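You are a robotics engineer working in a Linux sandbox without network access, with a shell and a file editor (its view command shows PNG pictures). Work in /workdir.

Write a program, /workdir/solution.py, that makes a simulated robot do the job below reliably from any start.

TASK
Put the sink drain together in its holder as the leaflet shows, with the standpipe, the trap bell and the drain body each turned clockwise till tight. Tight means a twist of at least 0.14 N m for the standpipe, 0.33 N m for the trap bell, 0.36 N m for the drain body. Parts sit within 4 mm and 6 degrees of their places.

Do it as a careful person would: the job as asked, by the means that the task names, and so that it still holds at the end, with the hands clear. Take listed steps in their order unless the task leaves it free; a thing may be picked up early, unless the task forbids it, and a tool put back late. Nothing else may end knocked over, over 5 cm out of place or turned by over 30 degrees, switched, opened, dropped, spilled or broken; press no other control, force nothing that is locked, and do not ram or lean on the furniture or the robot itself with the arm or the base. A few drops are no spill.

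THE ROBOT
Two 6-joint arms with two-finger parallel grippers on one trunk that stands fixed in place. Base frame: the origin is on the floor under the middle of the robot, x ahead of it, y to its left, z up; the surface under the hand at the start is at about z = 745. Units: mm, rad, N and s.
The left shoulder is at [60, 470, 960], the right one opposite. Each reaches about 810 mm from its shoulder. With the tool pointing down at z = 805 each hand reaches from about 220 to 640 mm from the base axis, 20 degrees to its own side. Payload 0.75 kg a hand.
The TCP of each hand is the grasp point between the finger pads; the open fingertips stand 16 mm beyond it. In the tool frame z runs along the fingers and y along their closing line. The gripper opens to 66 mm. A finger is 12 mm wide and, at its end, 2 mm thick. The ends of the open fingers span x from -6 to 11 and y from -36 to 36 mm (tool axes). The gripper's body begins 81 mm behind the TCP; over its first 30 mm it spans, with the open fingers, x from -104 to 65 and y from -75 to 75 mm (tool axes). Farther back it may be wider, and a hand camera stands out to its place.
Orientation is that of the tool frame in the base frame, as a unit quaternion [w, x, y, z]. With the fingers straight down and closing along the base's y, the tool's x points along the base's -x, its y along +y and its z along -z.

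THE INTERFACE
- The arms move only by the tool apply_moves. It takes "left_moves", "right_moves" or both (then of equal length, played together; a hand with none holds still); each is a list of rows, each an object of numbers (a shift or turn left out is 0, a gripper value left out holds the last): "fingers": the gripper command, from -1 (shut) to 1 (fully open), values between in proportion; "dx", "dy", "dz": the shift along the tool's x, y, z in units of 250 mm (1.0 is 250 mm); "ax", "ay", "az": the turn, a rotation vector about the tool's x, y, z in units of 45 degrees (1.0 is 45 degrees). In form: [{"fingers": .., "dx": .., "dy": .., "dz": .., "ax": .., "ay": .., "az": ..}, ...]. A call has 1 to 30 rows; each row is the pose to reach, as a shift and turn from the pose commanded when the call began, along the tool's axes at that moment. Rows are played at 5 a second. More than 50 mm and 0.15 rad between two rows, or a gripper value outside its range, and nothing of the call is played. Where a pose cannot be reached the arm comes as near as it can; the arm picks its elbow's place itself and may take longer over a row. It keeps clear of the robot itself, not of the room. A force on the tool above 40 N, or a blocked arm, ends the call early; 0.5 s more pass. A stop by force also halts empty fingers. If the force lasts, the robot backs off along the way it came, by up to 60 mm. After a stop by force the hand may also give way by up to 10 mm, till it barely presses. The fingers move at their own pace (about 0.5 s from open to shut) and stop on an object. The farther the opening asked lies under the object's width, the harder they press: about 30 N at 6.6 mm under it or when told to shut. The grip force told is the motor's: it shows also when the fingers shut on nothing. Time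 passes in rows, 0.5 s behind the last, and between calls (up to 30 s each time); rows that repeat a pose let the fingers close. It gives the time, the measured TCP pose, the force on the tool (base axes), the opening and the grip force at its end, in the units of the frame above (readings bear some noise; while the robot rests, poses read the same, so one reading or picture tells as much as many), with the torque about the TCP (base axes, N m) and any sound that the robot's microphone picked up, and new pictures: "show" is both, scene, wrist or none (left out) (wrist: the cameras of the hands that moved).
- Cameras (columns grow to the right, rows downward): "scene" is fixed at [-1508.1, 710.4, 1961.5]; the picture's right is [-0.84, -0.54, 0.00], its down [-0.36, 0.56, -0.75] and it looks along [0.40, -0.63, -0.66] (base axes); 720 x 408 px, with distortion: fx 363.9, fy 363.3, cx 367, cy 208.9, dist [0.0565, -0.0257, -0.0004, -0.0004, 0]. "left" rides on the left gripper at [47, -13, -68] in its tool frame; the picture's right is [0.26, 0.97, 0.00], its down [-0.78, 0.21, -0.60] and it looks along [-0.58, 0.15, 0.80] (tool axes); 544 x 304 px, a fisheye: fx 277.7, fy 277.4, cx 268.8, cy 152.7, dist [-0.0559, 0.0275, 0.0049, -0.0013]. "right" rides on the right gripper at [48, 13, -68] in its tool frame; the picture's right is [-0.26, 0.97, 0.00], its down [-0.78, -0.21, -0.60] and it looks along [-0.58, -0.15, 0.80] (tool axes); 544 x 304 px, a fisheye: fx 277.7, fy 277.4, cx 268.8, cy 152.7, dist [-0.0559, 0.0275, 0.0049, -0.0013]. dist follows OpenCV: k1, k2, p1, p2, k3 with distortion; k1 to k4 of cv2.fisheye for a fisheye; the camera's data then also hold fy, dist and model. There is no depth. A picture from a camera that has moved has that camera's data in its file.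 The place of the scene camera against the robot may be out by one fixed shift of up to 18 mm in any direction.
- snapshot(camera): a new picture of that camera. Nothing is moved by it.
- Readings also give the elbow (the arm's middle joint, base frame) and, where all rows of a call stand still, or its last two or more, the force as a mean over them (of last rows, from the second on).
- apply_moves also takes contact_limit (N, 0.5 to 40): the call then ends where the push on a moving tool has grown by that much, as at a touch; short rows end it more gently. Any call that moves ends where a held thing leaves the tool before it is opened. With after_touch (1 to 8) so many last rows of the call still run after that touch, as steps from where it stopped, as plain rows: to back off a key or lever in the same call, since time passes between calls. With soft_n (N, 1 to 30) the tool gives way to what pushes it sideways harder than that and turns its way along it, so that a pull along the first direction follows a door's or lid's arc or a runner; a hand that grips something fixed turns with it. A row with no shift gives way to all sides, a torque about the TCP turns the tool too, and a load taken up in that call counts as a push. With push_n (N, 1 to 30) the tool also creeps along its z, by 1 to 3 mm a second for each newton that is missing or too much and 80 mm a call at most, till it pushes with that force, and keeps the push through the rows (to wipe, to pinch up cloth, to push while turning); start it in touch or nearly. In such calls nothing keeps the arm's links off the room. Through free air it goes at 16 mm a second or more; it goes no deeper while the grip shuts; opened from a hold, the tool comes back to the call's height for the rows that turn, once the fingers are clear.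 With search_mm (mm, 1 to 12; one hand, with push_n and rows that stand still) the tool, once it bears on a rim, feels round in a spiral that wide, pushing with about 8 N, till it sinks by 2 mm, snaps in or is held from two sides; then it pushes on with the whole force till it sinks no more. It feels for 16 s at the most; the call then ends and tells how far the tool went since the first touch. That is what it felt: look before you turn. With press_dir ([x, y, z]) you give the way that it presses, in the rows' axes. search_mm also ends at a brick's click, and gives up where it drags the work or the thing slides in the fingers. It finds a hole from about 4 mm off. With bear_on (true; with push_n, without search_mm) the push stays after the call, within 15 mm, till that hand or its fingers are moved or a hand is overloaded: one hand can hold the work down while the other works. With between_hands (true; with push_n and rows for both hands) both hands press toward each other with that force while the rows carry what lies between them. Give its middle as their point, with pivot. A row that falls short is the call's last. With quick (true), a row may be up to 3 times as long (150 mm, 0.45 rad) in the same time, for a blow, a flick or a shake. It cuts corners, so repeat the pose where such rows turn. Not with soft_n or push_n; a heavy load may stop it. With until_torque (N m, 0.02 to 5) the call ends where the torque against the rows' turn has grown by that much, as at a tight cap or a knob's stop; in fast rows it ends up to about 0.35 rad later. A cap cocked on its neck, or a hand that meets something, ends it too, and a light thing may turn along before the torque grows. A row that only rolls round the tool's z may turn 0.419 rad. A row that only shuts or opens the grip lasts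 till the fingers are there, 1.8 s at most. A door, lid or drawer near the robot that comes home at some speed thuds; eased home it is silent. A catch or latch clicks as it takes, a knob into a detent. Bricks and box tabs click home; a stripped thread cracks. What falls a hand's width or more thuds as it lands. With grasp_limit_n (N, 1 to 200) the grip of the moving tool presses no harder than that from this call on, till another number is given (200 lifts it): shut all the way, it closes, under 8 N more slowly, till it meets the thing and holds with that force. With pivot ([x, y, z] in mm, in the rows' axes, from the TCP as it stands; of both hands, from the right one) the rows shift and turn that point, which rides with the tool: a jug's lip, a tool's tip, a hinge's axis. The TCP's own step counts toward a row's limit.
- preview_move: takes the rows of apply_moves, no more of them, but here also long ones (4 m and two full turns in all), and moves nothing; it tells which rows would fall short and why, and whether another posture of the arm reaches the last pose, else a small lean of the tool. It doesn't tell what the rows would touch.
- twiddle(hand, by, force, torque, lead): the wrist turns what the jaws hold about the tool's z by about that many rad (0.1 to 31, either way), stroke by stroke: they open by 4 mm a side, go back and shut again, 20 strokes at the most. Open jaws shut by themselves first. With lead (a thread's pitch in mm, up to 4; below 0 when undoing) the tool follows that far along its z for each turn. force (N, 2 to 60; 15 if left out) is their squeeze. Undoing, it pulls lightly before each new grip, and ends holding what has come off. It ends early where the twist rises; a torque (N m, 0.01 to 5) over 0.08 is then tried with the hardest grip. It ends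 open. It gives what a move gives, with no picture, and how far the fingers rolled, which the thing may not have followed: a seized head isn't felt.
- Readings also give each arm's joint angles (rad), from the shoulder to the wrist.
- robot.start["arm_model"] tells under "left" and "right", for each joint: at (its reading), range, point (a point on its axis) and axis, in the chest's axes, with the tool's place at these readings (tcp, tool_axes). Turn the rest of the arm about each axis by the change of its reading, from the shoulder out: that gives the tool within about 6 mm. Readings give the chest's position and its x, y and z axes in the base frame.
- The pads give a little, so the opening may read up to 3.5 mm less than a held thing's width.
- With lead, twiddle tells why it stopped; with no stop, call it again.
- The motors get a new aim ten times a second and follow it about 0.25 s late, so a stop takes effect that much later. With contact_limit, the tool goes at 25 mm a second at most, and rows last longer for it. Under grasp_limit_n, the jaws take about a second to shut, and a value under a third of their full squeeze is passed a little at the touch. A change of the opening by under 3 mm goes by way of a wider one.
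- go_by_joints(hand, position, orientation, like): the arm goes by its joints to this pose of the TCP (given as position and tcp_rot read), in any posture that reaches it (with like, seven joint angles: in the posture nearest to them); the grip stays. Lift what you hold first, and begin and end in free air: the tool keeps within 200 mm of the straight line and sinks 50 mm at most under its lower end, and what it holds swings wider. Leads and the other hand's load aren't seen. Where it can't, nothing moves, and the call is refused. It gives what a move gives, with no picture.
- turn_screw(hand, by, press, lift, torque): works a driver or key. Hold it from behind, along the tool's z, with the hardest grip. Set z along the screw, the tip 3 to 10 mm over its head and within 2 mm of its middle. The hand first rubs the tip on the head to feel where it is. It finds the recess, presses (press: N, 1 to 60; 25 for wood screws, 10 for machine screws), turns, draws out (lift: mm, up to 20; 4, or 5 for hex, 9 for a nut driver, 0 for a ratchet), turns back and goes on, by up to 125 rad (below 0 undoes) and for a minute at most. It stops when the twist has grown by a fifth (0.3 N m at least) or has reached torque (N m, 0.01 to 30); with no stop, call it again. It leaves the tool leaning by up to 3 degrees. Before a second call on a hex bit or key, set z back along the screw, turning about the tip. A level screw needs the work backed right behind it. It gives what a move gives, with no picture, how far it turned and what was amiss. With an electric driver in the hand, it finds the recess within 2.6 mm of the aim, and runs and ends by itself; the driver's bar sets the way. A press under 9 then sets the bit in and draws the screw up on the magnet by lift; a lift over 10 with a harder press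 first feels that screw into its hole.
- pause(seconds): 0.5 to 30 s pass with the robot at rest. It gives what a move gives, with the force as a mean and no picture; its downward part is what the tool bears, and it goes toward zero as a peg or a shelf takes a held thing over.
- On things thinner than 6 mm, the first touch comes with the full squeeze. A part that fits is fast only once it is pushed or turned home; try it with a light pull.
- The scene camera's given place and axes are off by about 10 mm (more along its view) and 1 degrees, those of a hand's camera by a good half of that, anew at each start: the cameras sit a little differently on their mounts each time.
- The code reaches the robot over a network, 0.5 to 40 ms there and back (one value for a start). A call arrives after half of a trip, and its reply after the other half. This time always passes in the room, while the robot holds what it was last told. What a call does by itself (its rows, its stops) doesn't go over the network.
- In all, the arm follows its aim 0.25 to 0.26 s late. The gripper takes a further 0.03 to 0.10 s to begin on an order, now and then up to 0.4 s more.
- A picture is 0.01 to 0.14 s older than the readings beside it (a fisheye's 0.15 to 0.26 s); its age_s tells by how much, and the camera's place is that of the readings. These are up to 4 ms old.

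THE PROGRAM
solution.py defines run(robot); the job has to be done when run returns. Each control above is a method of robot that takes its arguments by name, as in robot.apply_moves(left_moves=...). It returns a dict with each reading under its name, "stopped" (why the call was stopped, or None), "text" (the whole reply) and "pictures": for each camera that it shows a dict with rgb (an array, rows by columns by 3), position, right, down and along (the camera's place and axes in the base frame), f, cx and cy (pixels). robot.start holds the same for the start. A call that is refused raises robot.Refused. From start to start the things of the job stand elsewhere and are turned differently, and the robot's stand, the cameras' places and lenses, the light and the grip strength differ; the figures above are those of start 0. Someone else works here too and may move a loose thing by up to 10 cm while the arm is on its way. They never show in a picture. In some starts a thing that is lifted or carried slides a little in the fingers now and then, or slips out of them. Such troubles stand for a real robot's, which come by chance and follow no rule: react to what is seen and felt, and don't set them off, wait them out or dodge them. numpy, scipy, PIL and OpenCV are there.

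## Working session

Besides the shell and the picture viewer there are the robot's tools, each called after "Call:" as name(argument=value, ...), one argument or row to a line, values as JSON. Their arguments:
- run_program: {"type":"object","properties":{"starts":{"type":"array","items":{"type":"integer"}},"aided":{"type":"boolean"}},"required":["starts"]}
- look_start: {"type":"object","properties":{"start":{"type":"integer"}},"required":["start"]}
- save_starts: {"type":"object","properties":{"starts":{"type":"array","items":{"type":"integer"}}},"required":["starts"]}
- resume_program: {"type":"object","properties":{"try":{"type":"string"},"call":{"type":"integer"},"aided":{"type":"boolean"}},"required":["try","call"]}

Start 0 reads:
t: 0.0
left_position: [350.1, 47.9, 965.3]
left_tcp_rot: [-0.005, 0.001, 1.0, 0.006]
left_ft_force: [0.7, -0.6, 0.7]
left_moment: [-0.01, -0.03, -0.02]
left_gripper_width: 65.8
left_grip_force: 0.2
left_joint angles: [0.969, 0.586, 0.0, 1.025, 0.002, 1.548, 0.965]
left_elbow: [181.5, 291.6, 1177.6]
right_position: [357.6, -216.8, 1013.8]
right_tcp_rot: [-0.005, -0.001, 1.0, -0.003]
right_ft_force: [0.2, 0.2, 0.4]
right_moment: [-0.01, -0.02, -0.02]
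right_gripper_width: 66.1
right_grip_force: 0.1
right_joint angles: [0.705, 0.12, 0.0, 1.574, 0.0, 1.459, 0.703]
right_elbow: [135.4, -407.9, 1251.4]
chest position: [-0.1, 0.0, 960.0]
chest axes: [[1.0, 0.0, 0.0], [0.0, 1.0, 0.0], [0.0, 0.0, 1.0]]
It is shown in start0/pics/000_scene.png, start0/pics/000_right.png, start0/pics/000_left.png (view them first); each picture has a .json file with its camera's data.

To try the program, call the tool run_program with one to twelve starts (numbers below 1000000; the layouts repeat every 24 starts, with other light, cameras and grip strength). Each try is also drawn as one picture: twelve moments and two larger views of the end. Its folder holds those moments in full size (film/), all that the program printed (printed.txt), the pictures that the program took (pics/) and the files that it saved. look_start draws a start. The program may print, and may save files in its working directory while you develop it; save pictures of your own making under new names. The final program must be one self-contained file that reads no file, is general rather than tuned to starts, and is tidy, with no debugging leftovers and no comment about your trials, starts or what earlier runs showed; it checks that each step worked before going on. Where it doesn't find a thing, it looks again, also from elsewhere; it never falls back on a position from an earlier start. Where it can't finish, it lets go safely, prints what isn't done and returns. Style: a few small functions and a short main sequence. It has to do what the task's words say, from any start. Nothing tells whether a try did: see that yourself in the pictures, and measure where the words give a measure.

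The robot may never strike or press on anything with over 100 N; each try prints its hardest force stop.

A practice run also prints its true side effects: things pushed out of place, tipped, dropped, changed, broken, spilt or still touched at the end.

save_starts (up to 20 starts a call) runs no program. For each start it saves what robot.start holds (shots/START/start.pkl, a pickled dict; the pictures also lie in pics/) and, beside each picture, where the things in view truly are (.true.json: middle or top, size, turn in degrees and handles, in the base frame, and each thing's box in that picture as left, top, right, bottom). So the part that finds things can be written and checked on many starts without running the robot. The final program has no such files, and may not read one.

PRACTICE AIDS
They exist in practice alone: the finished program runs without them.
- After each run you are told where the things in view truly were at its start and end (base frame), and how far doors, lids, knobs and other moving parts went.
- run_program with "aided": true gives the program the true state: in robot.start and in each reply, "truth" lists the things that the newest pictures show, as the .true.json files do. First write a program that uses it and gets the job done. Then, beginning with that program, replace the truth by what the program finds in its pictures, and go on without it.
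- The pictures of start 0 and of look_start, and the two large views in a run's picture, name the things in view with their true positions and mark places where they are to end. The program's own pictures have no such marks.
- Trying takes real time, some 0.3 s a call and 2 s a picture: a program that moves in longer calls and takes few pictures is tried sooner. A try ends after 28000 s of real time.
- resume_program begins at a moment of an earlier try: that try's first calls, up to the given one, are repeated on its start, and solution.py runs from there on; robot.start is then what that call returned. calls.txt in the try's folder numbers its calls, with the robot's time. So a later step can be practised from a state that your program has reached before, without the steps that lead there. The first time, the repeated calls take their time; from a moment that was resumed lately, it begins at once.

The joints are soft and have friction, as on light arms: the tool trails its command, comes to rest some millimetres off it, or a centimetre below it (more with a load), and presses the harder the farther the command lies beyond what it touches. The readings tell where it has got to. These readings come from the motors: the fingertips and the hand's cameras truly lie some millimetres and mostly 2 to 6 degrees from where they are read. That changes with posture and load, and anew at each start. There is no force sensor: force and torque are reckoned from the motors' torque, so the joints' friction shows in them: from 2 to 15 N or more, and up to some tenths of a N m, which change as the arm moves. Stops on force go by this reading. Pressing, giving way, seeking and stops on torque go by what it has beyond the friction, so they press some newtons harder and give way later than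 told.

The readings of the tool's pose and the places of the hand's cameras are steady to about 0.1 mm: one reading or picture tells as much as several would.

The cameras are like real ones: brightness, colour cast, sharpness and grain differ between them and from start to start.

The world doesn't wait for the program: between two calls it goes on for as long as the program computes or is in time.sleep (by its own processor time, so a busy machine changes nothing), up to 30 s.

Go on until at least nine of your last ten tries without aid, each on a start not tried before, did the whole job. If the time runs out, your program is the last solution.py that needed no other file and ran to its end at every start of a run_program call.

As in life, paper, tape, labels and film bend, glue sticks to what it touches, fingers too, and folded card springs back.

```bash
cd /workdir; ls -laR . | head -50; cat start0/pics/*.json; nproc; free -g
```

```text
.:
total 16
drwxr-xr-x  4 agent agent 4096 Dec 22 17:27 .
drwxr-xr-x 22 root  root  4096 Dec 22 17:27 ..
drwxr-xr-x  2 agent agent 4096 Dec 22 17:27 pics
drwxr-xr-x  3 agent agent 4096 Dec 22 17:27 start0

./pics:
total 8
drwxr-xr-x 2 agent agent 4096 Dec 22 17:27 .
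drwxr-xr-x 4 agent agent 4096 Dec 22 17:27 ..

./start0:
total 12
drwxr-xr-x 3 agent agent 4096 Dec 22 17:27 .
drwxr-xr-x 4 agent agent 4096 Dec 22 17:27 ..
drwxr-xr-x 2 agent agent 4096 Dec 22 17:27 pics

./start0/pics:
total 976
drwxr-xr-x 2 agent agent   4096 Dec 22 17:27 .
drwxr-xr-x 3 agent agent   4096 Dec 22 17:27 ..
-rw-r--r-- 1 agent agent    270 Jan  1  1970 000_left.json
-rw-r--r-- 1 agent agent 241342 Jan  1  1970 000_left.png
-rw-r--r-- 1 agent agent    275 Jan  1  1970 000_right.json
-rw-r--r-- 1 agent agent 247389 Jan  1  1970 000_right.png
-rw-r--r-- 1 agent agent    275 Jan  1  1970 000_scene.json
-rw-r--r-- 1 agent agent 485269 Jan  1  1970 000_scene.png
{"position": [303.8, 34.2, 1033.7], "right": [-0.2527, 0.9675, 0.0149], "down": [0.7831, 0.1954, 0.5903], "along": [0.5682, 0.1609, -0.807], "f": 277.7, "cx": 268.8, "cy": 152.7, "fy": 277.4, "dist": [-0.0559, 0.0275, 0.0049, -0.0013], "model": "fisheye", "age_s": 0.19}{"position": [310.9, -203.5, 1082.4], "right": [0.2559, 0.9667, -0.0102], "down": [0.7819, -0.2008, 0.5901], "along": [0.5684, -0.159, -0.8072], "f": 277.7, "cx": 268.8, "cy": 152.7, "fy": 277.4, "dist": [-0.0559, 0.0275, 0.0049, -0.0013], "model": "fisheye", "age_s": 0.203}{"position": [-1508.1, 710.4, 1961.5], "right": [-0.8423, -0.5391, 0.0], "down": [-0.3578, 0.559, -0.748], "along": [0.4032, -0.63, -0.6637], "f": 363.9, "cx": 367.0, "cy": 208.9, "fy": 363.3, "dist": [0.0565, -0.0257, -0.0004, -0.0004, 0], "model": "radial", "age_s": 0.095}2
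               total        used        free      shared  buff/cache   available
Mem:               3           0           3           0           0           3
Swap:              0           0           0
```

View /workdir/start0/pics/000_scene.png

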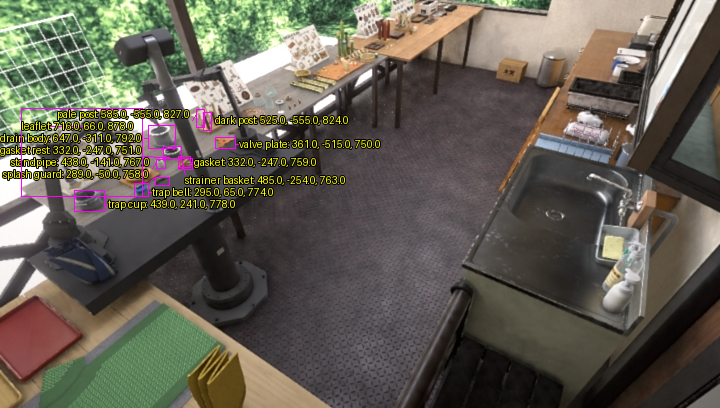

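View /workdir/start0/pics/000_right.png

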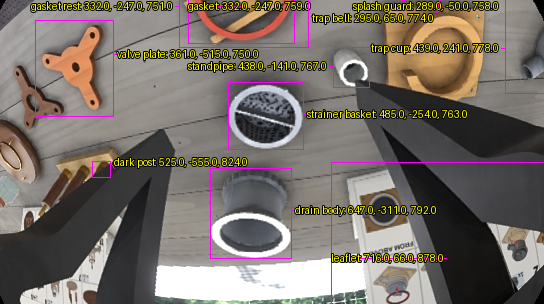

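View /workdir/start0/pics/000_left.png

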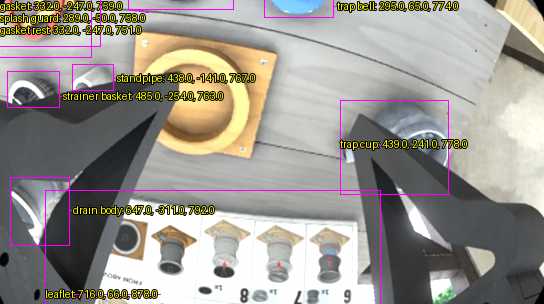

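Call:
save_starts(
  starts=[0,1,2,3,4,5,6,7,8,9,10,11],
)

```text
shots/0: start.pkl, pics/000_scene.true.json, pics/000_right.true.json, pics/000_left.true.json
shots/1: start.pkl, pics/000_scene.true.json, pics/000_right.true.json, pics/000_left.true.json
shots/2: start.pkl, pics/000_scene.true.json, pics/000_right.true.json, pics/000_left.true.json
shots/3: start.pkl, pics/000_scene.true.json, pics/000_right.true.json, pics/000_left.true.json
shots/4: start.pkl, pics/000_scene.true.json, pics/000_right.true.json, pics/000_left.true.json
shots/5: start.pkl, pics/000_scene.true.json, pics/000_right.true.json, pics/000_left.true.json
shots/6: start.pkl, pics/000_scene.true.json, pics/000_right.true.json, pics/000_left.true.json
shots/7: start.pkl, pics/000_scene.true.json, pics/000_right.true.json, pics/000_left.true.json
shots/8: start.pkl, pics/000_scene.true.json, pics/000_right.true.json, pics/000_left.true.json
shots/9: start.pkl, pics/000_scene.true.json, pics/000_right.true.json, pics/000_left.true.json
shots/10: start.pkl, pics/000_scene.true.json, pics/000_right.true.json, pics/000_left.true.json
shots/11: start.pkl, pics/000_scene.true.json, pics/000_right.true.json, pics/000_left.true.json
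```

```bash
cd /workdir; ls -R shots | head -40; cat shots/0/pics/*scene*.true.json; python3 -c "
import pickle
d=pickle.load(open('shots/0/start.pkl','rb'))
for k,v in d.items():
    if k!='pictures': print(k, v)
    else:
        for c,p in v.items(): print(c,{a:(b if a!='rgb' else b.shape) for a,b in p.items()})
"; python3 -V; pip list 2>/dev/null
```

```text
shots:
0
1
10
11
2
3
4
5
6
7
8
9

shots/0:
pics
start.pkl

shots/0/pics:
000_left.json
000_left.png
000_left.true.json
000_right.json
000_right.png
000_right.true.json
000_scene.json
000_scene.png
000_scene.true.json

shots/1:
pics
start.pkl

shots/1/pics:
000_left.json
000_left.png
000_left.true.json
000_right.json
000_right.png
000_right.true.json
{"time_s": 0.0, "things": [{"name": "trap cup", "centre": [439.0, 241.0, 778.0], "size": [136.0, 108.0, 66.0], "yaw": -63.0, "tilt": 0, "foot_top_z": [745.0, 811.0], "box": [74, 190, 104, 211]}, {"name": "gasket", "centre": [332.0, -247.0, 759.0], "size": [109.0, 109.0, 5.0], "yaw": -71.0, "tilt": 0, "foot_top_z": [757.0, 762.0], "box": [178, 156, 190, 167]}, {"name": "strainer basket", "centre": [485.0, -254.0, 763.0], "size": [92.0, 92.0, 36.0], "yaw": -119.0, "tilt": 0, "foot_top_z": [745.0, 781.0], "box": [163, 146, 181, 158]}, {"name": "splash guard", "centre": [289.0, -50.0, 758.0], "size": [92.0, 92.0, 27.0], "yaw": 99.0, "tilt": 0, "foot_top_z": [745.0, 772.0], "box": [155, 177, 169, 185]}, {"name": "standpipe", "centre": [438.0, -141.0, 767.0], "size": [33.0, 31.0, 44.0], "yaw": 175.0, "tilt": 0, "foot_top_z": [745.0, 789.0], "box": [156, 159, 165, 168]}, {"name": "trap bell", "centre": [295.0, 65.0, 774.0], "size": [58.0, 58.0, 58.0], "yaw": -94.0, "tilt": 0, "foot_top_z": [745.0, 803.0], "box": [134, 183, 148, 196]}, {"name": "drain body", "centre": [647.0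, -311.0, 792.0], "size": [120.0, 120.0, 95.0], "yaw": -16.0, "tilt": 0, "foot_top_z": [745.0, 840.0], "box": [148, 125, 175, 148]}, {"name": "gasket rest", "centre": [332.0, -247.0, 751.0], "size": [124.0, 66.0, 12.0], "yaw": -71.0, "tilt": 0, "foot_top_z": [745.0, 757.0], "box": [178, 158, 192, 169]}, {"name": "leaflet", "centre": [716.0, 66.0, 878.0], "size": [420.0, 193.0, 265.0], "yaw": -85.0, "tilt": 0, "foot_top_z": [745.0, 1010.0], "box": [21, 108, 142, 196]}, {"name": "valve plate", "centre": [361.0, -515.0, 750.0], "size": [136.0, 122.0, 10.0], "yaw": -90.0, "tilt": 0, "foot_top_z": [745.0, 755.0], "box": [215, 137, 235, 148]}, {"name": "dark post", "centre": [525.0, -555.0, 824.0], "size": [23.0, 23.0, 118.0], "yaw": -90.0, "tilt": 0, "foot_top_z": [765.0, 883.0], "box": [203, 112, 211, 130]}, {"name": "pale post", "centre": [585.0, -555.0, 827.0], "size": [19.0, 19.0, 124.0], "yaw": -90.0, "tilt": 0, "foot_top_z": [765.0, 889.0], "box": [196, 109, 204, 127]}]}stopped None
text t: 0.0
left_position: [350.1, 47.9, 965.3]
left_tcp_rot: [-0.005, 0.001, 1.0, 0.006]
left_ft_force: [0.7, -0.6, 0.7]
left_moment: [-0.01, -0.03, -0.02]
left_gripper_width: 65.8
left_grip_force: 0.2
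left_joint angles: [0.969, 0.586, 0.0, 1.025, 0.002, 1.548, 0.965]
left_elbow: [181.5, 291.6, 1177.6]
right_position: [357.6, -216.8, 1013.8]
right_tcp_rot: [-0.005, -0.001, 1.0, -0.003]
right_ft_force: [0.2, 0.2, 0.4]
right_moment: [-0.01, -0.02, -0.02]
right_gripper_width: 66.1
right_grip_force: 0.1
right_joint angles: [0.705, 0.12, 0.0, 1.574, 0.0, 1.459, 0.703]
right_elbow: [135.4, -407.9, 1251.4]
chest position: [-0.1, 0.0, 960.0]
chest axes: [[1.0, 0.0, 0.0], [0.0, 1.0, 0.0], [0.0, 0.0, 1.0]]
t 0.0
left_position [350.1, 47.9, 965.3]
left_tcp_rot [-0.005, 0.001, 1.0, 0.006]
left_ft_force [0.7, -0.6, 0.7]
left_moment [-0.01, -0.03, -0.02]
left_gripper_width 65.8
left_grip_force 0.2
left_joint angles [0.969, 0.586, 0.0, 1.025, 0.002, 1.548, 0.965]
left_elbow [181.5, 291.6, 1177.6]
right_position [357.6, -216.8, 1013.8]
right_tcp_rot [-0.005, -0.001, 1.0, -0.003]
right_ft_force [0.2, 0.2, 0.4]
right_moment [-0.01, -0.02, -0.02]
right_gripper_width 66.1
right_grip_force 0.1
right_joint angles [0.705, 0.12, 0.0, 1.574, 0.0, 1.459, 0.703]
right_elbow [135.4, -407.9, 1251.4]
chest position [-0.1, 0.0, 960.0]
chest axes [[1.0, 0.0, 0.0], [0.0, 1.0, 0.0], [0.0, 0.0, 1.0]]
scene {'position': array([-1508.1,   710.4,  1961.5]), 'right': array([-0.8423, -0.5391,  0.    ]), 'down': array([-0.3578,  0.559 , -0.748 ]), 'along': array([ 0.4032, -0.63  , -0.6637]), 'f': 363.9, 'cx': 367.0, 'cy': 208.9, 'fy': 363.3, 'dist': array([ 0.0565, -0.0257, -0.0004, -0.0004,  0.    ]), 'model': 'radial', 'age_s': 0.095, 'rgb': (408, 720, 3)}
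right {'position': array([ 310.9, -203.5, 1082.4]), 'right': array([ 0.2559,  0.9667, -0.0102]), 'down': array([ 0.7819, -0.2008,  0.5901]), 'along': array([ 0.5684, -0.159 , -0.8072]), 'f': 277.7, 'cx': 268.8, 'cy': 152.7, 'fy': 277.4, 'dist': array([-0.0559,  0.0275,  0.0049, -0.0013]), 'model': 'fisheye', 'age_s': 0.203, 'rgb': (304, 544, 3)}
left {'position': array([ 303.8,   34.2, 1033.7]), 'right': array([-0.2527,  0.9675,  0.0149]), 'down': array([0.7831, 0.1954, 0.5903]), 'along': array([ 0.5682,  0.1609, -0.807 ]), 'f': 277.7, 'cx': 268.8, 'cy': 152.7, 'fy': 277.4, 'dist': array([-0.0559,  0.0275,  0.0049, -0.0013]), 'model': 'fisheye', 'age_s': 0.19, 'rgb': (304, 544, 3)}
arm_model {'left': {'at': [0.96813, 0.58678, 0.0, 1.02381, 0.00175, 1.54741, 0.96534], 'range': [[-3.05433, 3.05433], [-1.81514, 1.22173], [0.0, 0.0], [0.03491, 3.10669], [-3.05433, 3.05433], [-1.8326, 2.19911], [-3.05433, 3.05433]], 'point': [[60.0, 470.0, -48.1], [60.0, 470.0, 0.0], [60.0, 470.0, 0.0], [182.3, 292.3, 216.9], [295.6, 127.7, 208.9], [352.2, 45.4, 204.9], [351.1, 46.7, 100.2]], 'axis': [[0.0, 0.0, -1.0], [0.8238, 0.5669, 0.0], [0.0, 0.0, 0.0], [0.8238, 0.5669, 0.0], [-0.5665, 0.8231, 0.0397], [0.8237, 0.567, -0.0018], [0.0107, -0.0124, 0.9999]], 'slides': [False, False, False, False, False, False, False], 'tcp': [350.1, 47.9, 5.2], 'tool_axes': [[-0.9999, 0.0018, 0.01], [0.0019, 0.9999, 0.0124], [-0.0099, 0.0124, -0.9999]]}, 'right': {'at': [0.70511, 0.12095, 0.0, 1.57376, 0.00017, 1.45927, 0.70267], 'range': [[-3.05433, 3.05433], [-1.81514, 1.22173], [0.0, 0.0], [0.03491, 3.10669], [-3.05433, 3.05433], [-1.8326, 2.19911], [-3.05433, 3.05433]], 'point': [[60.0, -470.0, -48.0], [60.0, -470.0, 0.0], [60.0, -470.0, 0.0], [132.6, -408.2, 290.6], [283.7, -279.6, 265.9], [359.3, -215.3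, 253.6], [358.3, -216.1, 148.8]], 'axis': [[0.0, 0.0, 1.0], [-0.6481, 0.7615, 0.0], [0.0, 0.0, 0.0], [-0.6481, 0.7615, 0.0], [0.7557, 0.6432, -0.1235], [-0.6481, 0.7616, 0.0002], [-0.0095, -0.0078, -0.9999]], 'slides': [False, False, False, False, False, False, False], 'tcp': [357.5, -216.8, 53.8], 'tool_axes': [[-1.0, -0.0017, 0.0087], [-0.0017, 1.0, -0.0077], [-0.0087, -0.0078, -0.9999]]}}
Python 3.13.15
```

Call:
look_start(
  start=1,
)

```text
t: 0.0
left_position: [349.0, 60.0, 1031.6]
left_tcp_rot: [-0.004, 0.001, 1.0, 0.007]
left_ft_force: [-1.0, 0.8, -0.7]
left_moment: [-0.02, -0.01, 0.01]
left_gripper_width: 65.9
left_grip_force: 0.1
left_joint angles: [0.956, 0.555, 0.0, 0.855, 0.0, 1.747, 0.955]
left_elbow: [179.8, 296.9, 1182.2]
right_position: [340.4, -243.3, 1035.1]
right_tcp_rot: [-0.003, 0.0, 1.0, -0.004]
right_ft_force: [0.2, 0.4, 1.2]
right_moment: [0.02, 0.0, 0.0]
right_gripper_width: 65.9
right_grip_force: 0.0
right_joint angles: [0.681, 0.012, 0.0, 1.641, -0.002, 1.499, 0.681]
right_elbow: [107.5, -431.4, 1257.9]
chest position: [-0.0, 0.0, 960.1]
chest axes: [[1.0, 0.0004, 0.0], [-0.0004, 1.0, 0.0], [0.0, 0.0, 1.0]]
pictures: runs/002_start1/pics/000_scene.png, runs/002_start1/pics/000_right.png, runs/002_start1/pics/000_left.png
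```

View /workdir/runs/002_start1/pics/000_left.png

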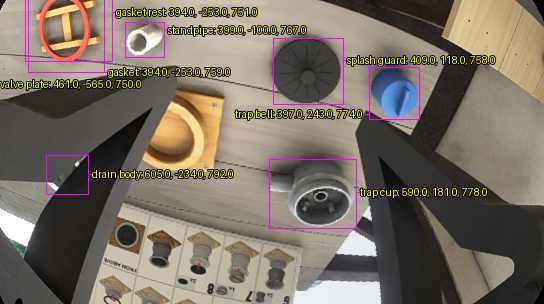

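View /workdir/runs/002_start1/pics/000_right.png

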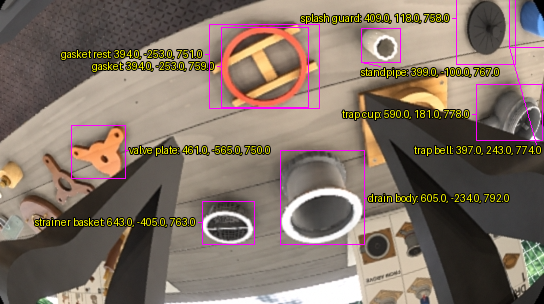

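```bash
cd /workdir; cat > mont.py <<'E'
import sys,cv2,numpy as np
def mont(ims,cols,out,scale=1,labels=None):
    ims=[cv2.imread(i) if isinstance(i,str) else i for i in ims]
    ims=[cv2.resize(i,None,fx=scale,fy=scale,interpolation=cv2.INTER_CUBIC) for i in ims]
    h=max(i.shape[0] for i in ims);w=max(i.shape[1] for i in ims)
    rows=(len(ims)+cols-1)//cols
    M=np.zeros((rows*h,cols*w,3),np.uint8)
    for k,i in enumerate(ims):
        if labels: cv2.putText(i,str(labels[k]),(4,14),0,0.5,(0,255,255),1)
        M[k//cols*h:k//cols*h+i.shape[0],k%cols*w:k%cols*w+i.shape[1]]=i
    cv2.imwrite(out,M)
if __name__=='__main__':
    fs=sys.argv[4:]
    mont(fs,int(sys.argv[2]),sys.argv[1],float(sys.argv[3]),[f.split('/')[-1][:-4] for f in fs])
E
mkdir -p v; python3 mont.py v/a.png 4 0.9 shots/{0,1,2,3,4,5}/pics/000_{right,left}.png; python3 mont.py v/b.png 3 0.8 shots/{0,1,2,3,4,5,6,7,8}/pics/000_scene.png
```

```text
(no output)
```

View /workdir/v/a.png

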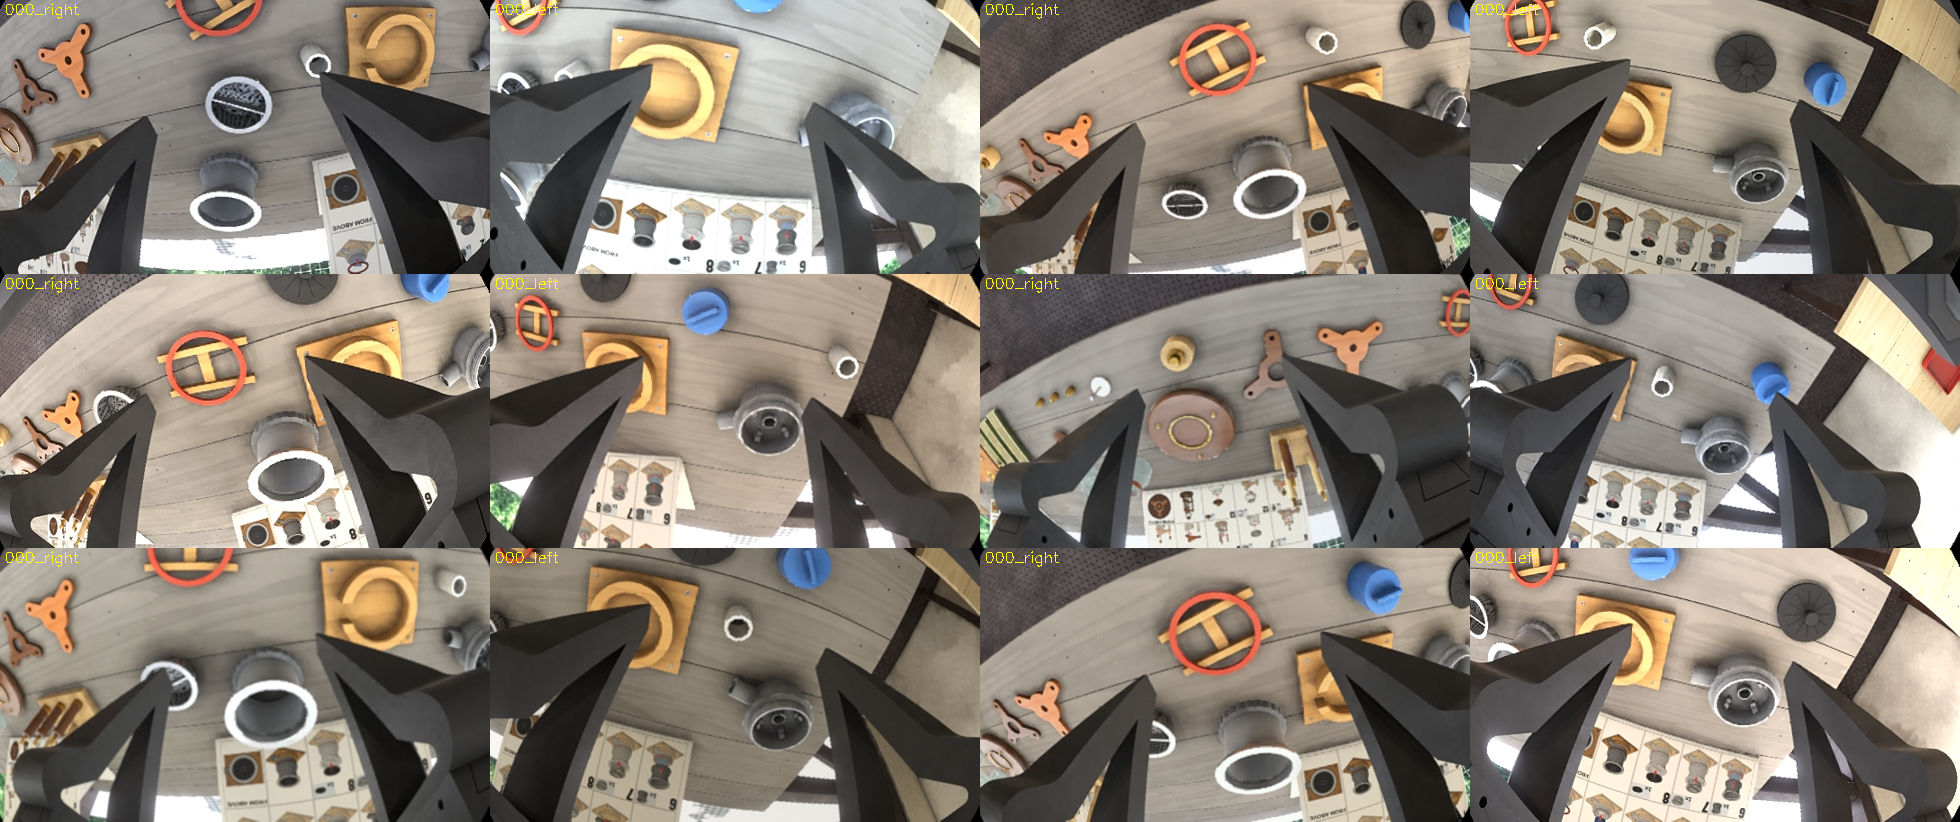

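View /workdir/v/b.png

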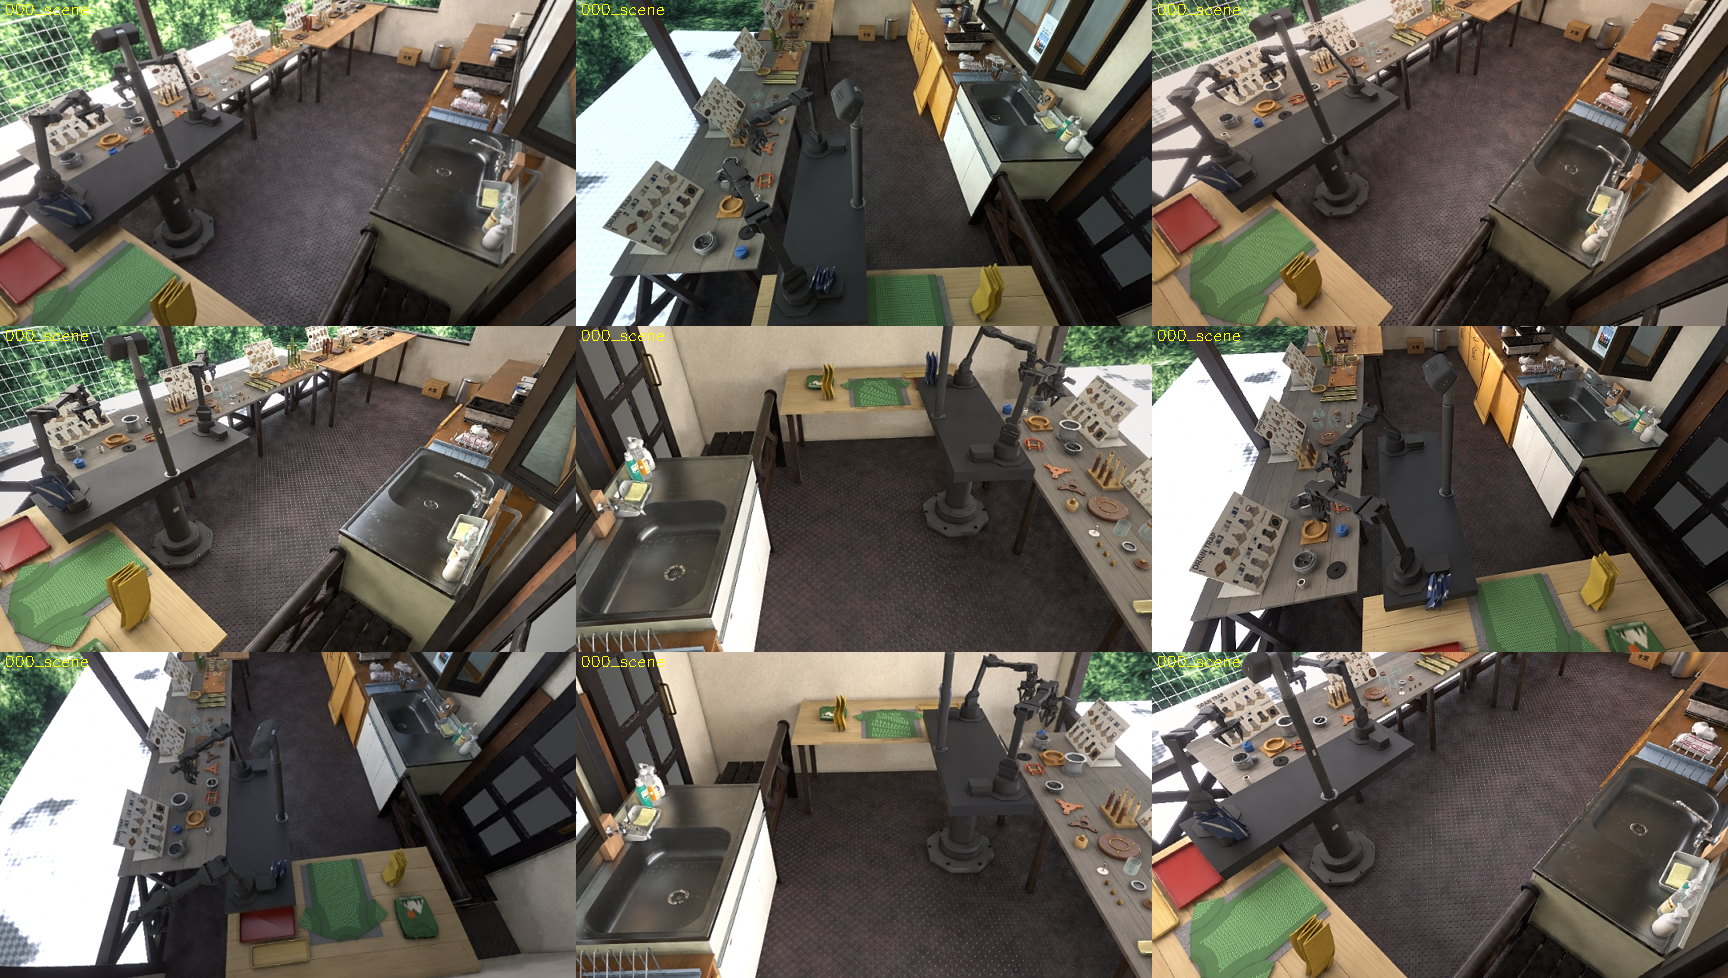

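```bash
cd /workdir; cat > lib0.py <<'E'
import numpy as np, pickle
from scipy.spatial.transform import Rotation as Rot
def qrot(q): return Rot.from_quat([q[1],q[2],q[3],q[0]])
DOWN=Rot.from_matrix(np.diag([-1.,1,-1]))
def down(yaw=0,pitch=0):
    return Rot.from_euler('z',yaw,degrees=True)*Rot.from_euler('y',-pitch,degrees=True)*DOWN
class Arm:
    def __init__(s,robot,side):
        s.r=robot;s.side=side;s.last=robot.start
        s.p=np.array(robot.start[side+'_position']);s.R=qrot(robot.start[side+'_tcp_rot'])
    def pose(s): return np.array(s.last[s.side+'_position']),qrot(s.last[s.side+'_tcp_rot'])
    def rows(s,p,R,step=30,n=None,hold=0,fingers=None):
        d=s.R.inv().apply(np.array(p)-s.p);a=(s.R.inv()*R).as_rotvec()
        n=n or max(1,int(np.ceil(max(np.linalg.norm(d)/step,np.linalg.norm(a)/0.12))))
        rows=[]
        for k in list(range(1,n+1))+[n]*hold:
            f=k/n
            r=dict(zip(('dx','dy','dz','ax','ay','az'),map(float,np.r_[d*f/250,a*f/(np.pi/4)])))
            if fingers is not None:r['fingers']=fingers
            rows.append(r)
        return rows
    def go(s,p,R=None,step=30,n=None,hold=0,fingers=None,**kw):
        R=s.R if R is None else R
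        o=s.r.apply_moves(**{s.side+'_moves':s.rows(p,R,step,n,hold,fingers)},**kw)
        s.p=np.array(p,float);s.R=R;s.last=o
        return o
E
cat lib0.py > solution.py; cat >> solution.py <<'E'
def run(robot):
    L=Arm(robot,'left');R=Arm(robot,'right')
    print(robot.start.keys()); print(robot.start['truth'])
    for p,yaw,pitch in [((480,200,1000),0,30),((600,190,980),0,35),((640,150,930),0,35),((640,70,930),0,35),((640,0,940),0,35),((660,150,1010),0,35),((660,70,1010),0,35),((660,0,1010),0,35)]:
        print(robot.preview_move(left_moves=L.rows(p,down(yaw,pitch)))['text'])
        o=L.go(p,down(yaw,pitch),hold=2,show='wrist')
        print(o['text'])
    print(o.keys())
    print(robot.snapshot(camera='left').keys())
E
```

```text
(no output)
```

Call:
run_program(
  starts=[0],
  aided=true,
)

```text
start 0: the program ran to its end; ended at 12 s after 17 calls; force stops 0; side effects: none; picture: runs/003_start0/film.png
truly, at the start (base frame, mm): trap cup middle [439.0, 241.0, 778.0], turned -63.0 degrees; gasket middle [332.0, -247.0, 759.0], turned -71.0 degrees; strainer basket middle [485.0, -254.0, 763.0], turned -119.0 degrees; splash guard middle [289.0, -50.0, 758.0], turned 99.0 degrees; standpipe middle [438.0, -141.0, 767.0], turned 175.0 degrees; trap bell middle [295.0, 65.0, 774.0], turned -94.0 degrees; drain body middle [647.0, -311.0, 792.0], turned -16.0 degrees; gasket rest middle [332.0, -247.0, 751.0], turned -71.0 degrees; leaflet middle [716.0, 66.0, 878.0], turned -85.0 degrees; valve plate middle [361.0, -515.0, 750.0], turned -90.0 degrees; dark post middle [525.0, -555.0, 824.0], turned -90.0 degrees; pale post middle [585.0, -555.0, 827.0], turned -90.0 degrees
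truly, at the end (base frame, mm): trap cup middle [439.0, 241.0, 778.0], turned -63.0 degrees; gasket middle [332.0, -247.0, 759.0], turned -71.0 degrees; strainer basket middle [485.0, -254.0, 763.0], turned -119.0 degrees; splash guard middle [289.0, -50.0, 758.0], turned 99.0 degrees; standpipe middle [438.0, -141.0, 767.0], turned 175.0 degrees; trap bell middle [295.0, 65.0, 774.0], turned -94.0 degrees; drain body middle [647.0, -311.0, 792.0], turned -16.0 degrees; leaflet middle [716.0, 66.0, 878.0], turned -85.0 degrees; gasket rest middle [332.0, -247.0, 751.0], turned -71.0 degrees; valve plate middle [361.0, -515.0, 750.0], turned -90.0 degrees; dark post middle [525.0, -555.0, 824.0], turned -90.0 degrees; pale post middle [585.0, -555.0, 827.0], turned -90.0 degrees
 176.2, 1001.8]
left_tcp_rot: [0.298, -0.002, 0.954, -0.007]
left_ft_force: [-9.3, 5.9, -1.5]
left_mean force: [-16.12, 10.09, -4.04]
left_moment: [-0.04, 0.16, 0.0]
left_gripper_width: 65.8
left_grip_force: 0.0
left_joint angles: [0.541, 0.915, 0.0, 0.419, -0.3, 1.281, 0.553]
left_elbow: [294.6, 329.6, 1096.5]
right_position: [357.7, -216.6, 1014.2]
right_tcp_rot: [-0.005, -0.001, 1.0, -0.004]
right_ft_force: [-1.1, -1.6, 0.1]
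right_mean force: [-1.07, -0.56, -0.46]
right_moment: [0.09, -0.05, 0.04]
right_gripper_width: 66.1
right_grip_force: 0.1
right_joint angles: [0.705, 0.122, 0.0, 1.573, 0.0, 1.461, 0.703]
right_elbow: [135.4, -407.9, 1251.4]
left joints allow a turn about the tool's z of: [3.491, -2.443]
chest position: [-0.1, 0.0, 960.0]
chest axes: [[1.0, 0.0, 0.0], [0.0, 1.0, 0.0], [0.0, 0.0, 1.0]]
left hand would fall short: row 1, 2, 3 (row 1: the arm is stretched; short by 16.0 mm and 0.0 rad; no clear posture reaches the last pose from here; it does with the tool turned by [-0.297, -0.367, -0.209] rad about the base axes)
t: 12.1
left_position: [658.0, 169.6, 1001.6]
left_tcp_rot: [0.297, -0.004, 0.955, -0.007]
left_ft_force: [-12.6, 8.2, -2.9]
left_moment: [-0.21, -0.11, -0.08]
left_gripper_width: 65.8
left_grip_force: 0.1
left_joint angles: [0.552, 0.976, 0.0, 0.302, -0.3, 1.339, 0.55]
left_elbow: [303.0, 320.9, 1076.1]
left hand out of reach, approached as far as the arm can: row 1 (row 1: the arm is stretched; short by 16.0 mm and 0.0 rad)
right_position: [357.7, -216.6, 1014.2]
right_tcp_rot: [-0.005, -0.001, 1.0, -0.004]
right_ft_force: [-0.4, -0.8, -1.1]
right_moment: [0.1, -0.01, -0.01]
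right_gripper_width: 66.1
right_grip_force: 0.0
right_joint angles: [0.705, 0.122, 0.0, 1.573, 0.0, 1.461, 0.703]
right_elbow: [135.4, -407.9, 1251.4]
left joints allow a turn about the tool's z of: [3.491, -2.443]
chest position: [-0.1, 0.0, 960.0]
chest axes: [[1.0, 0.0, 0.0], [0.0, 1.0, 0.0], [0.0, 0.0, 1.0]]
dict_keys(['stopped', 'text', 't', 'left_position', 'left_tcp_rot', 'left_ft_force', 'left_moment', 'left_gripper_width', 'left_grip_force', 'left_joint angles', 'left_elbow', 'left hand out of reach, approached as far as the arm can', 'right_position', 'right_tcp_rot', 'right_ft_force', 'right_moment', 'right_gripper_width', 'right_grip_force', 'right_joint angles', 'right_elbow', "left joints allow a turn about the tool's z of", 'chest position', 'chest axes', 'truth', 'pictures'])
dict_keys(['stopped', 'text', 'taken', 'truth', 'pictures'])
```

```bash
cd /workdir; ls runs/003_start0 runs/003_start0/pics; head -c 5000 runs/003_start0/printed.txt | cut -c1-400; cat runs/003_start0/calls.txt | cut -c1-200; python3 - <<'E'
import cv2,glob
from mont import mont
fs=sorted(glob.glob('runs/003_start0/pics/*left.png'))
mont([cv2.rotate(cv2.imread(f),cv2.ROTATE_180) for f in fs[1:7]],2,'v/a.png',1.7)
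E
```

```text
runs/003_start0:
calls.txt
film
film.png
pics
printed.txt
solution.py

runs/003_start0/pics:
000_left.json
000_left.png
000_right.json
000_right.png
000_scene.json
000_scene.png
002_left.json
002_left.png
004_left.json
004_left.png
006_left.json
006_left.png
009_left.json
009_left.png
011_left.json
011_left.png
013_left.json
013_left.png
015_left.json
015_left.png
018_left.json
018_left.png
019_left.json
019_left.png
dict_keys(['stopped', 'text', 't', 'left_position', 'left_tcp_rot', 'left_ft_force', 'left_moment', 'left_gripper_width', 'left_grip_force', 'left_joint angles', 'left_elbow', 'right_position', 'right_tcp_rot', 'right_ft_force', 'right_moment', 'right_gripper_width', 'right_grip_force', 'right_joint angles', 'right_elbow', 'chest position', 'chest axes', 'truth', 'pictures', 'arm_model'])
[{'name': 'trap cup', 'centre': [439.0, 241.0, 778.0], 'size': [136.0, 108.0, 66.0], 'yaw': -63.0, 'tilt': 0, 'foot_top_z': [745.0, 811.0]}, {'name': 'gasket', 'centre': [332.0, -247.0, 759.0], 'size': [109.0, 109.0, 5.0], 'yaw': -71.0, 'tilt': 0, 'foot_top_z': [757.0, 762.0]}, {'name': 'strainer basket', 'centre': [485.0, -254.0, 763.0], 'size': [92.0, 92.0, 36.0], 'yaw': -119.0, 'tilt': 0, 'foot
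every row is in reach
t: 2.4
left_position: [478.6, 198.0, 990.0]
left_tcp_rot: [0.248, -0.002, 0.969, 0.001]
left_ft_force: [10.6, -9.7, 2.1]
left_mean force: [11.15, -10.2, 1.83]
left_moment: [0.1, 0.19, 0.15]
left_gripper_width: 65.8
left_grip_force: 0.1
left_joint angles: [0.702, 0.246, 0.0, 1.564, -0.387, 0.974, 0.866]
left_elbow: [160.8, 387.1, 1235.0]
right_position: [357.6, -216.8, 1014.0]
right_tcp_rot: [-0.005, -0.001, 1.0, -0.004]
right_ft_force: [-1.4, -2.0, -1.8]
right_mean force: [-1.69, -2.03, -1.57]
right_moment: [0.17, -0.06, -0.01]
right_gripper_width: 66.1
right_grip_force: 0.1
right_joint angles: [0.705, 0.12, 0.0, 1.573, 0.0, 1.459, 0.703]
right_elbow: [135.4, -407.9, 1251.4]
left joints allow a turn about the tool's z of: [3.84, -2.094]
chest position: [-0.1, 0.0, 960.0]
chest axes: [[1.0, 0.0, 0.0], [0.0, 1.0, 0.0], [0.0, 0.0, 1.0]]
every row is in reach
t: 4.3
left_position: [597.3, 189.9, 982.9]
left_tcp_rot: [0.297, -0.001, 0.955, -0.004]
left_ft_force: [-15.8, 10.2, -5.2]
left_mean force: [-14.81, 9.32, -3.93]
left_moment: [-0.05, -0.21, -0.09]
left_gripper_width: 65.8
left_grip_force: 0.0
left_joint angles: [0.581, 0.557, 0.0, 1.133, -0.382, 0.962, 0.726]
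left_elbow: [234.7, 356.9, 1182.8]
right_position: [357.7, -216.7, 1014.0]
right_tcp_rot: [-0.005, -0.001, 1.0, -0.004]
right_ft_force: [-0.6, -2.5, -0.6]
right_mean force: [-1.66, -1.72, -1.19]
right_moment: [0.18, -0.1, 0.01]
right_gripper_width: 66.1
right_grip_force: 0.1
right_joint angles: [0.705, 0.12, 0.0, 1.573, 0.0, 1.459, 0.703]
right_elbow: [135.4, -407.9, 1251.4]
left joints allow a turn about the tool's z of: [3.665, -2.269]
chest position: [-0.1, 0.0, 960.0]
chest axes: [[1.0, 0.0, 0.0], [0.0, 1.0, 0.0], [0.0, 0.0, 1.0]]
every row is in reach
t: 5.8
left_position: [638.8, 151.9, 932.7]
left_tcp_rot: [0.297, -0.003, 0.955, -0.003]
left_ft_force: [-21.0, 14.6, -3.7]
left_mean force: [-19.17, 13.45, -3.36]
left_moment: [-0.04, -0.22, -0.06]
left_gripper_width: 65.8
left_grip_force: 0.2
left_joint angles: [0.599, 0.845, 0.0, 0.784, -0.379, 1.028, 0.721]
left_elbow: [279.7, 322.0, 1113.9]
right_position: [357.7, -216.7, 1014.1]
right_tcp_rot: [-0.005, -0.001, 1.0, -0.004]
right_ft_force: [-2.0, -2.6, -1.0]
right_mean force: [-1.37, -1.48, -0.77]
right_moment: [0.13, -0.1, 0.0]
right_gripper_width: 66.1
right_grip_force: 0.1
right_joint angles: [0.705, 0.12, 0.0, 1.573, 0.0, 1.461, 0.703]
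right_elbow: [135.4, -407.9, 1251.4]
left joints allow a turn about the tool's z of: [3.665, -2.269]
chest position: [-0.1, 0.0, 960.0]
chest axes: [[1.0, 0.0, 0.0], [0.0, 1.0, 0.0], [0.0, 0.0, 1.0]]
left hand would fall short: row 2, 3 (row 2: the arm is stretched; short by 10.0 mm and 0.0 rad; no clear posture reaches the last pose from here; it does with the tool turned by [-0.297, -0.367, -0.209] rad about the base axes)
t: 6.9
left_position: [639.9, 107.5, 933.2]
left_tcp_rot: [0.298
1 0.1 s preview_move
2 2.4 s apply_moves
3 2.4 s preview_move
4 4.3 s apply_moves
5 4.3 s preview_move
6 5.8 s apply_moves
7 5.8 s preview_move
8 6.9 s apply_moves
9 6.9 s preview_move
10 7.7 s apply_moves
11 7.7 s preview_move
12 9.8 s apply_moves
13 9.8 s preview_move
14 11.3 s apply_moves
15 11.3 s preview_move
16 12.1 s apply_moves
17 12.1 s snapshot
```

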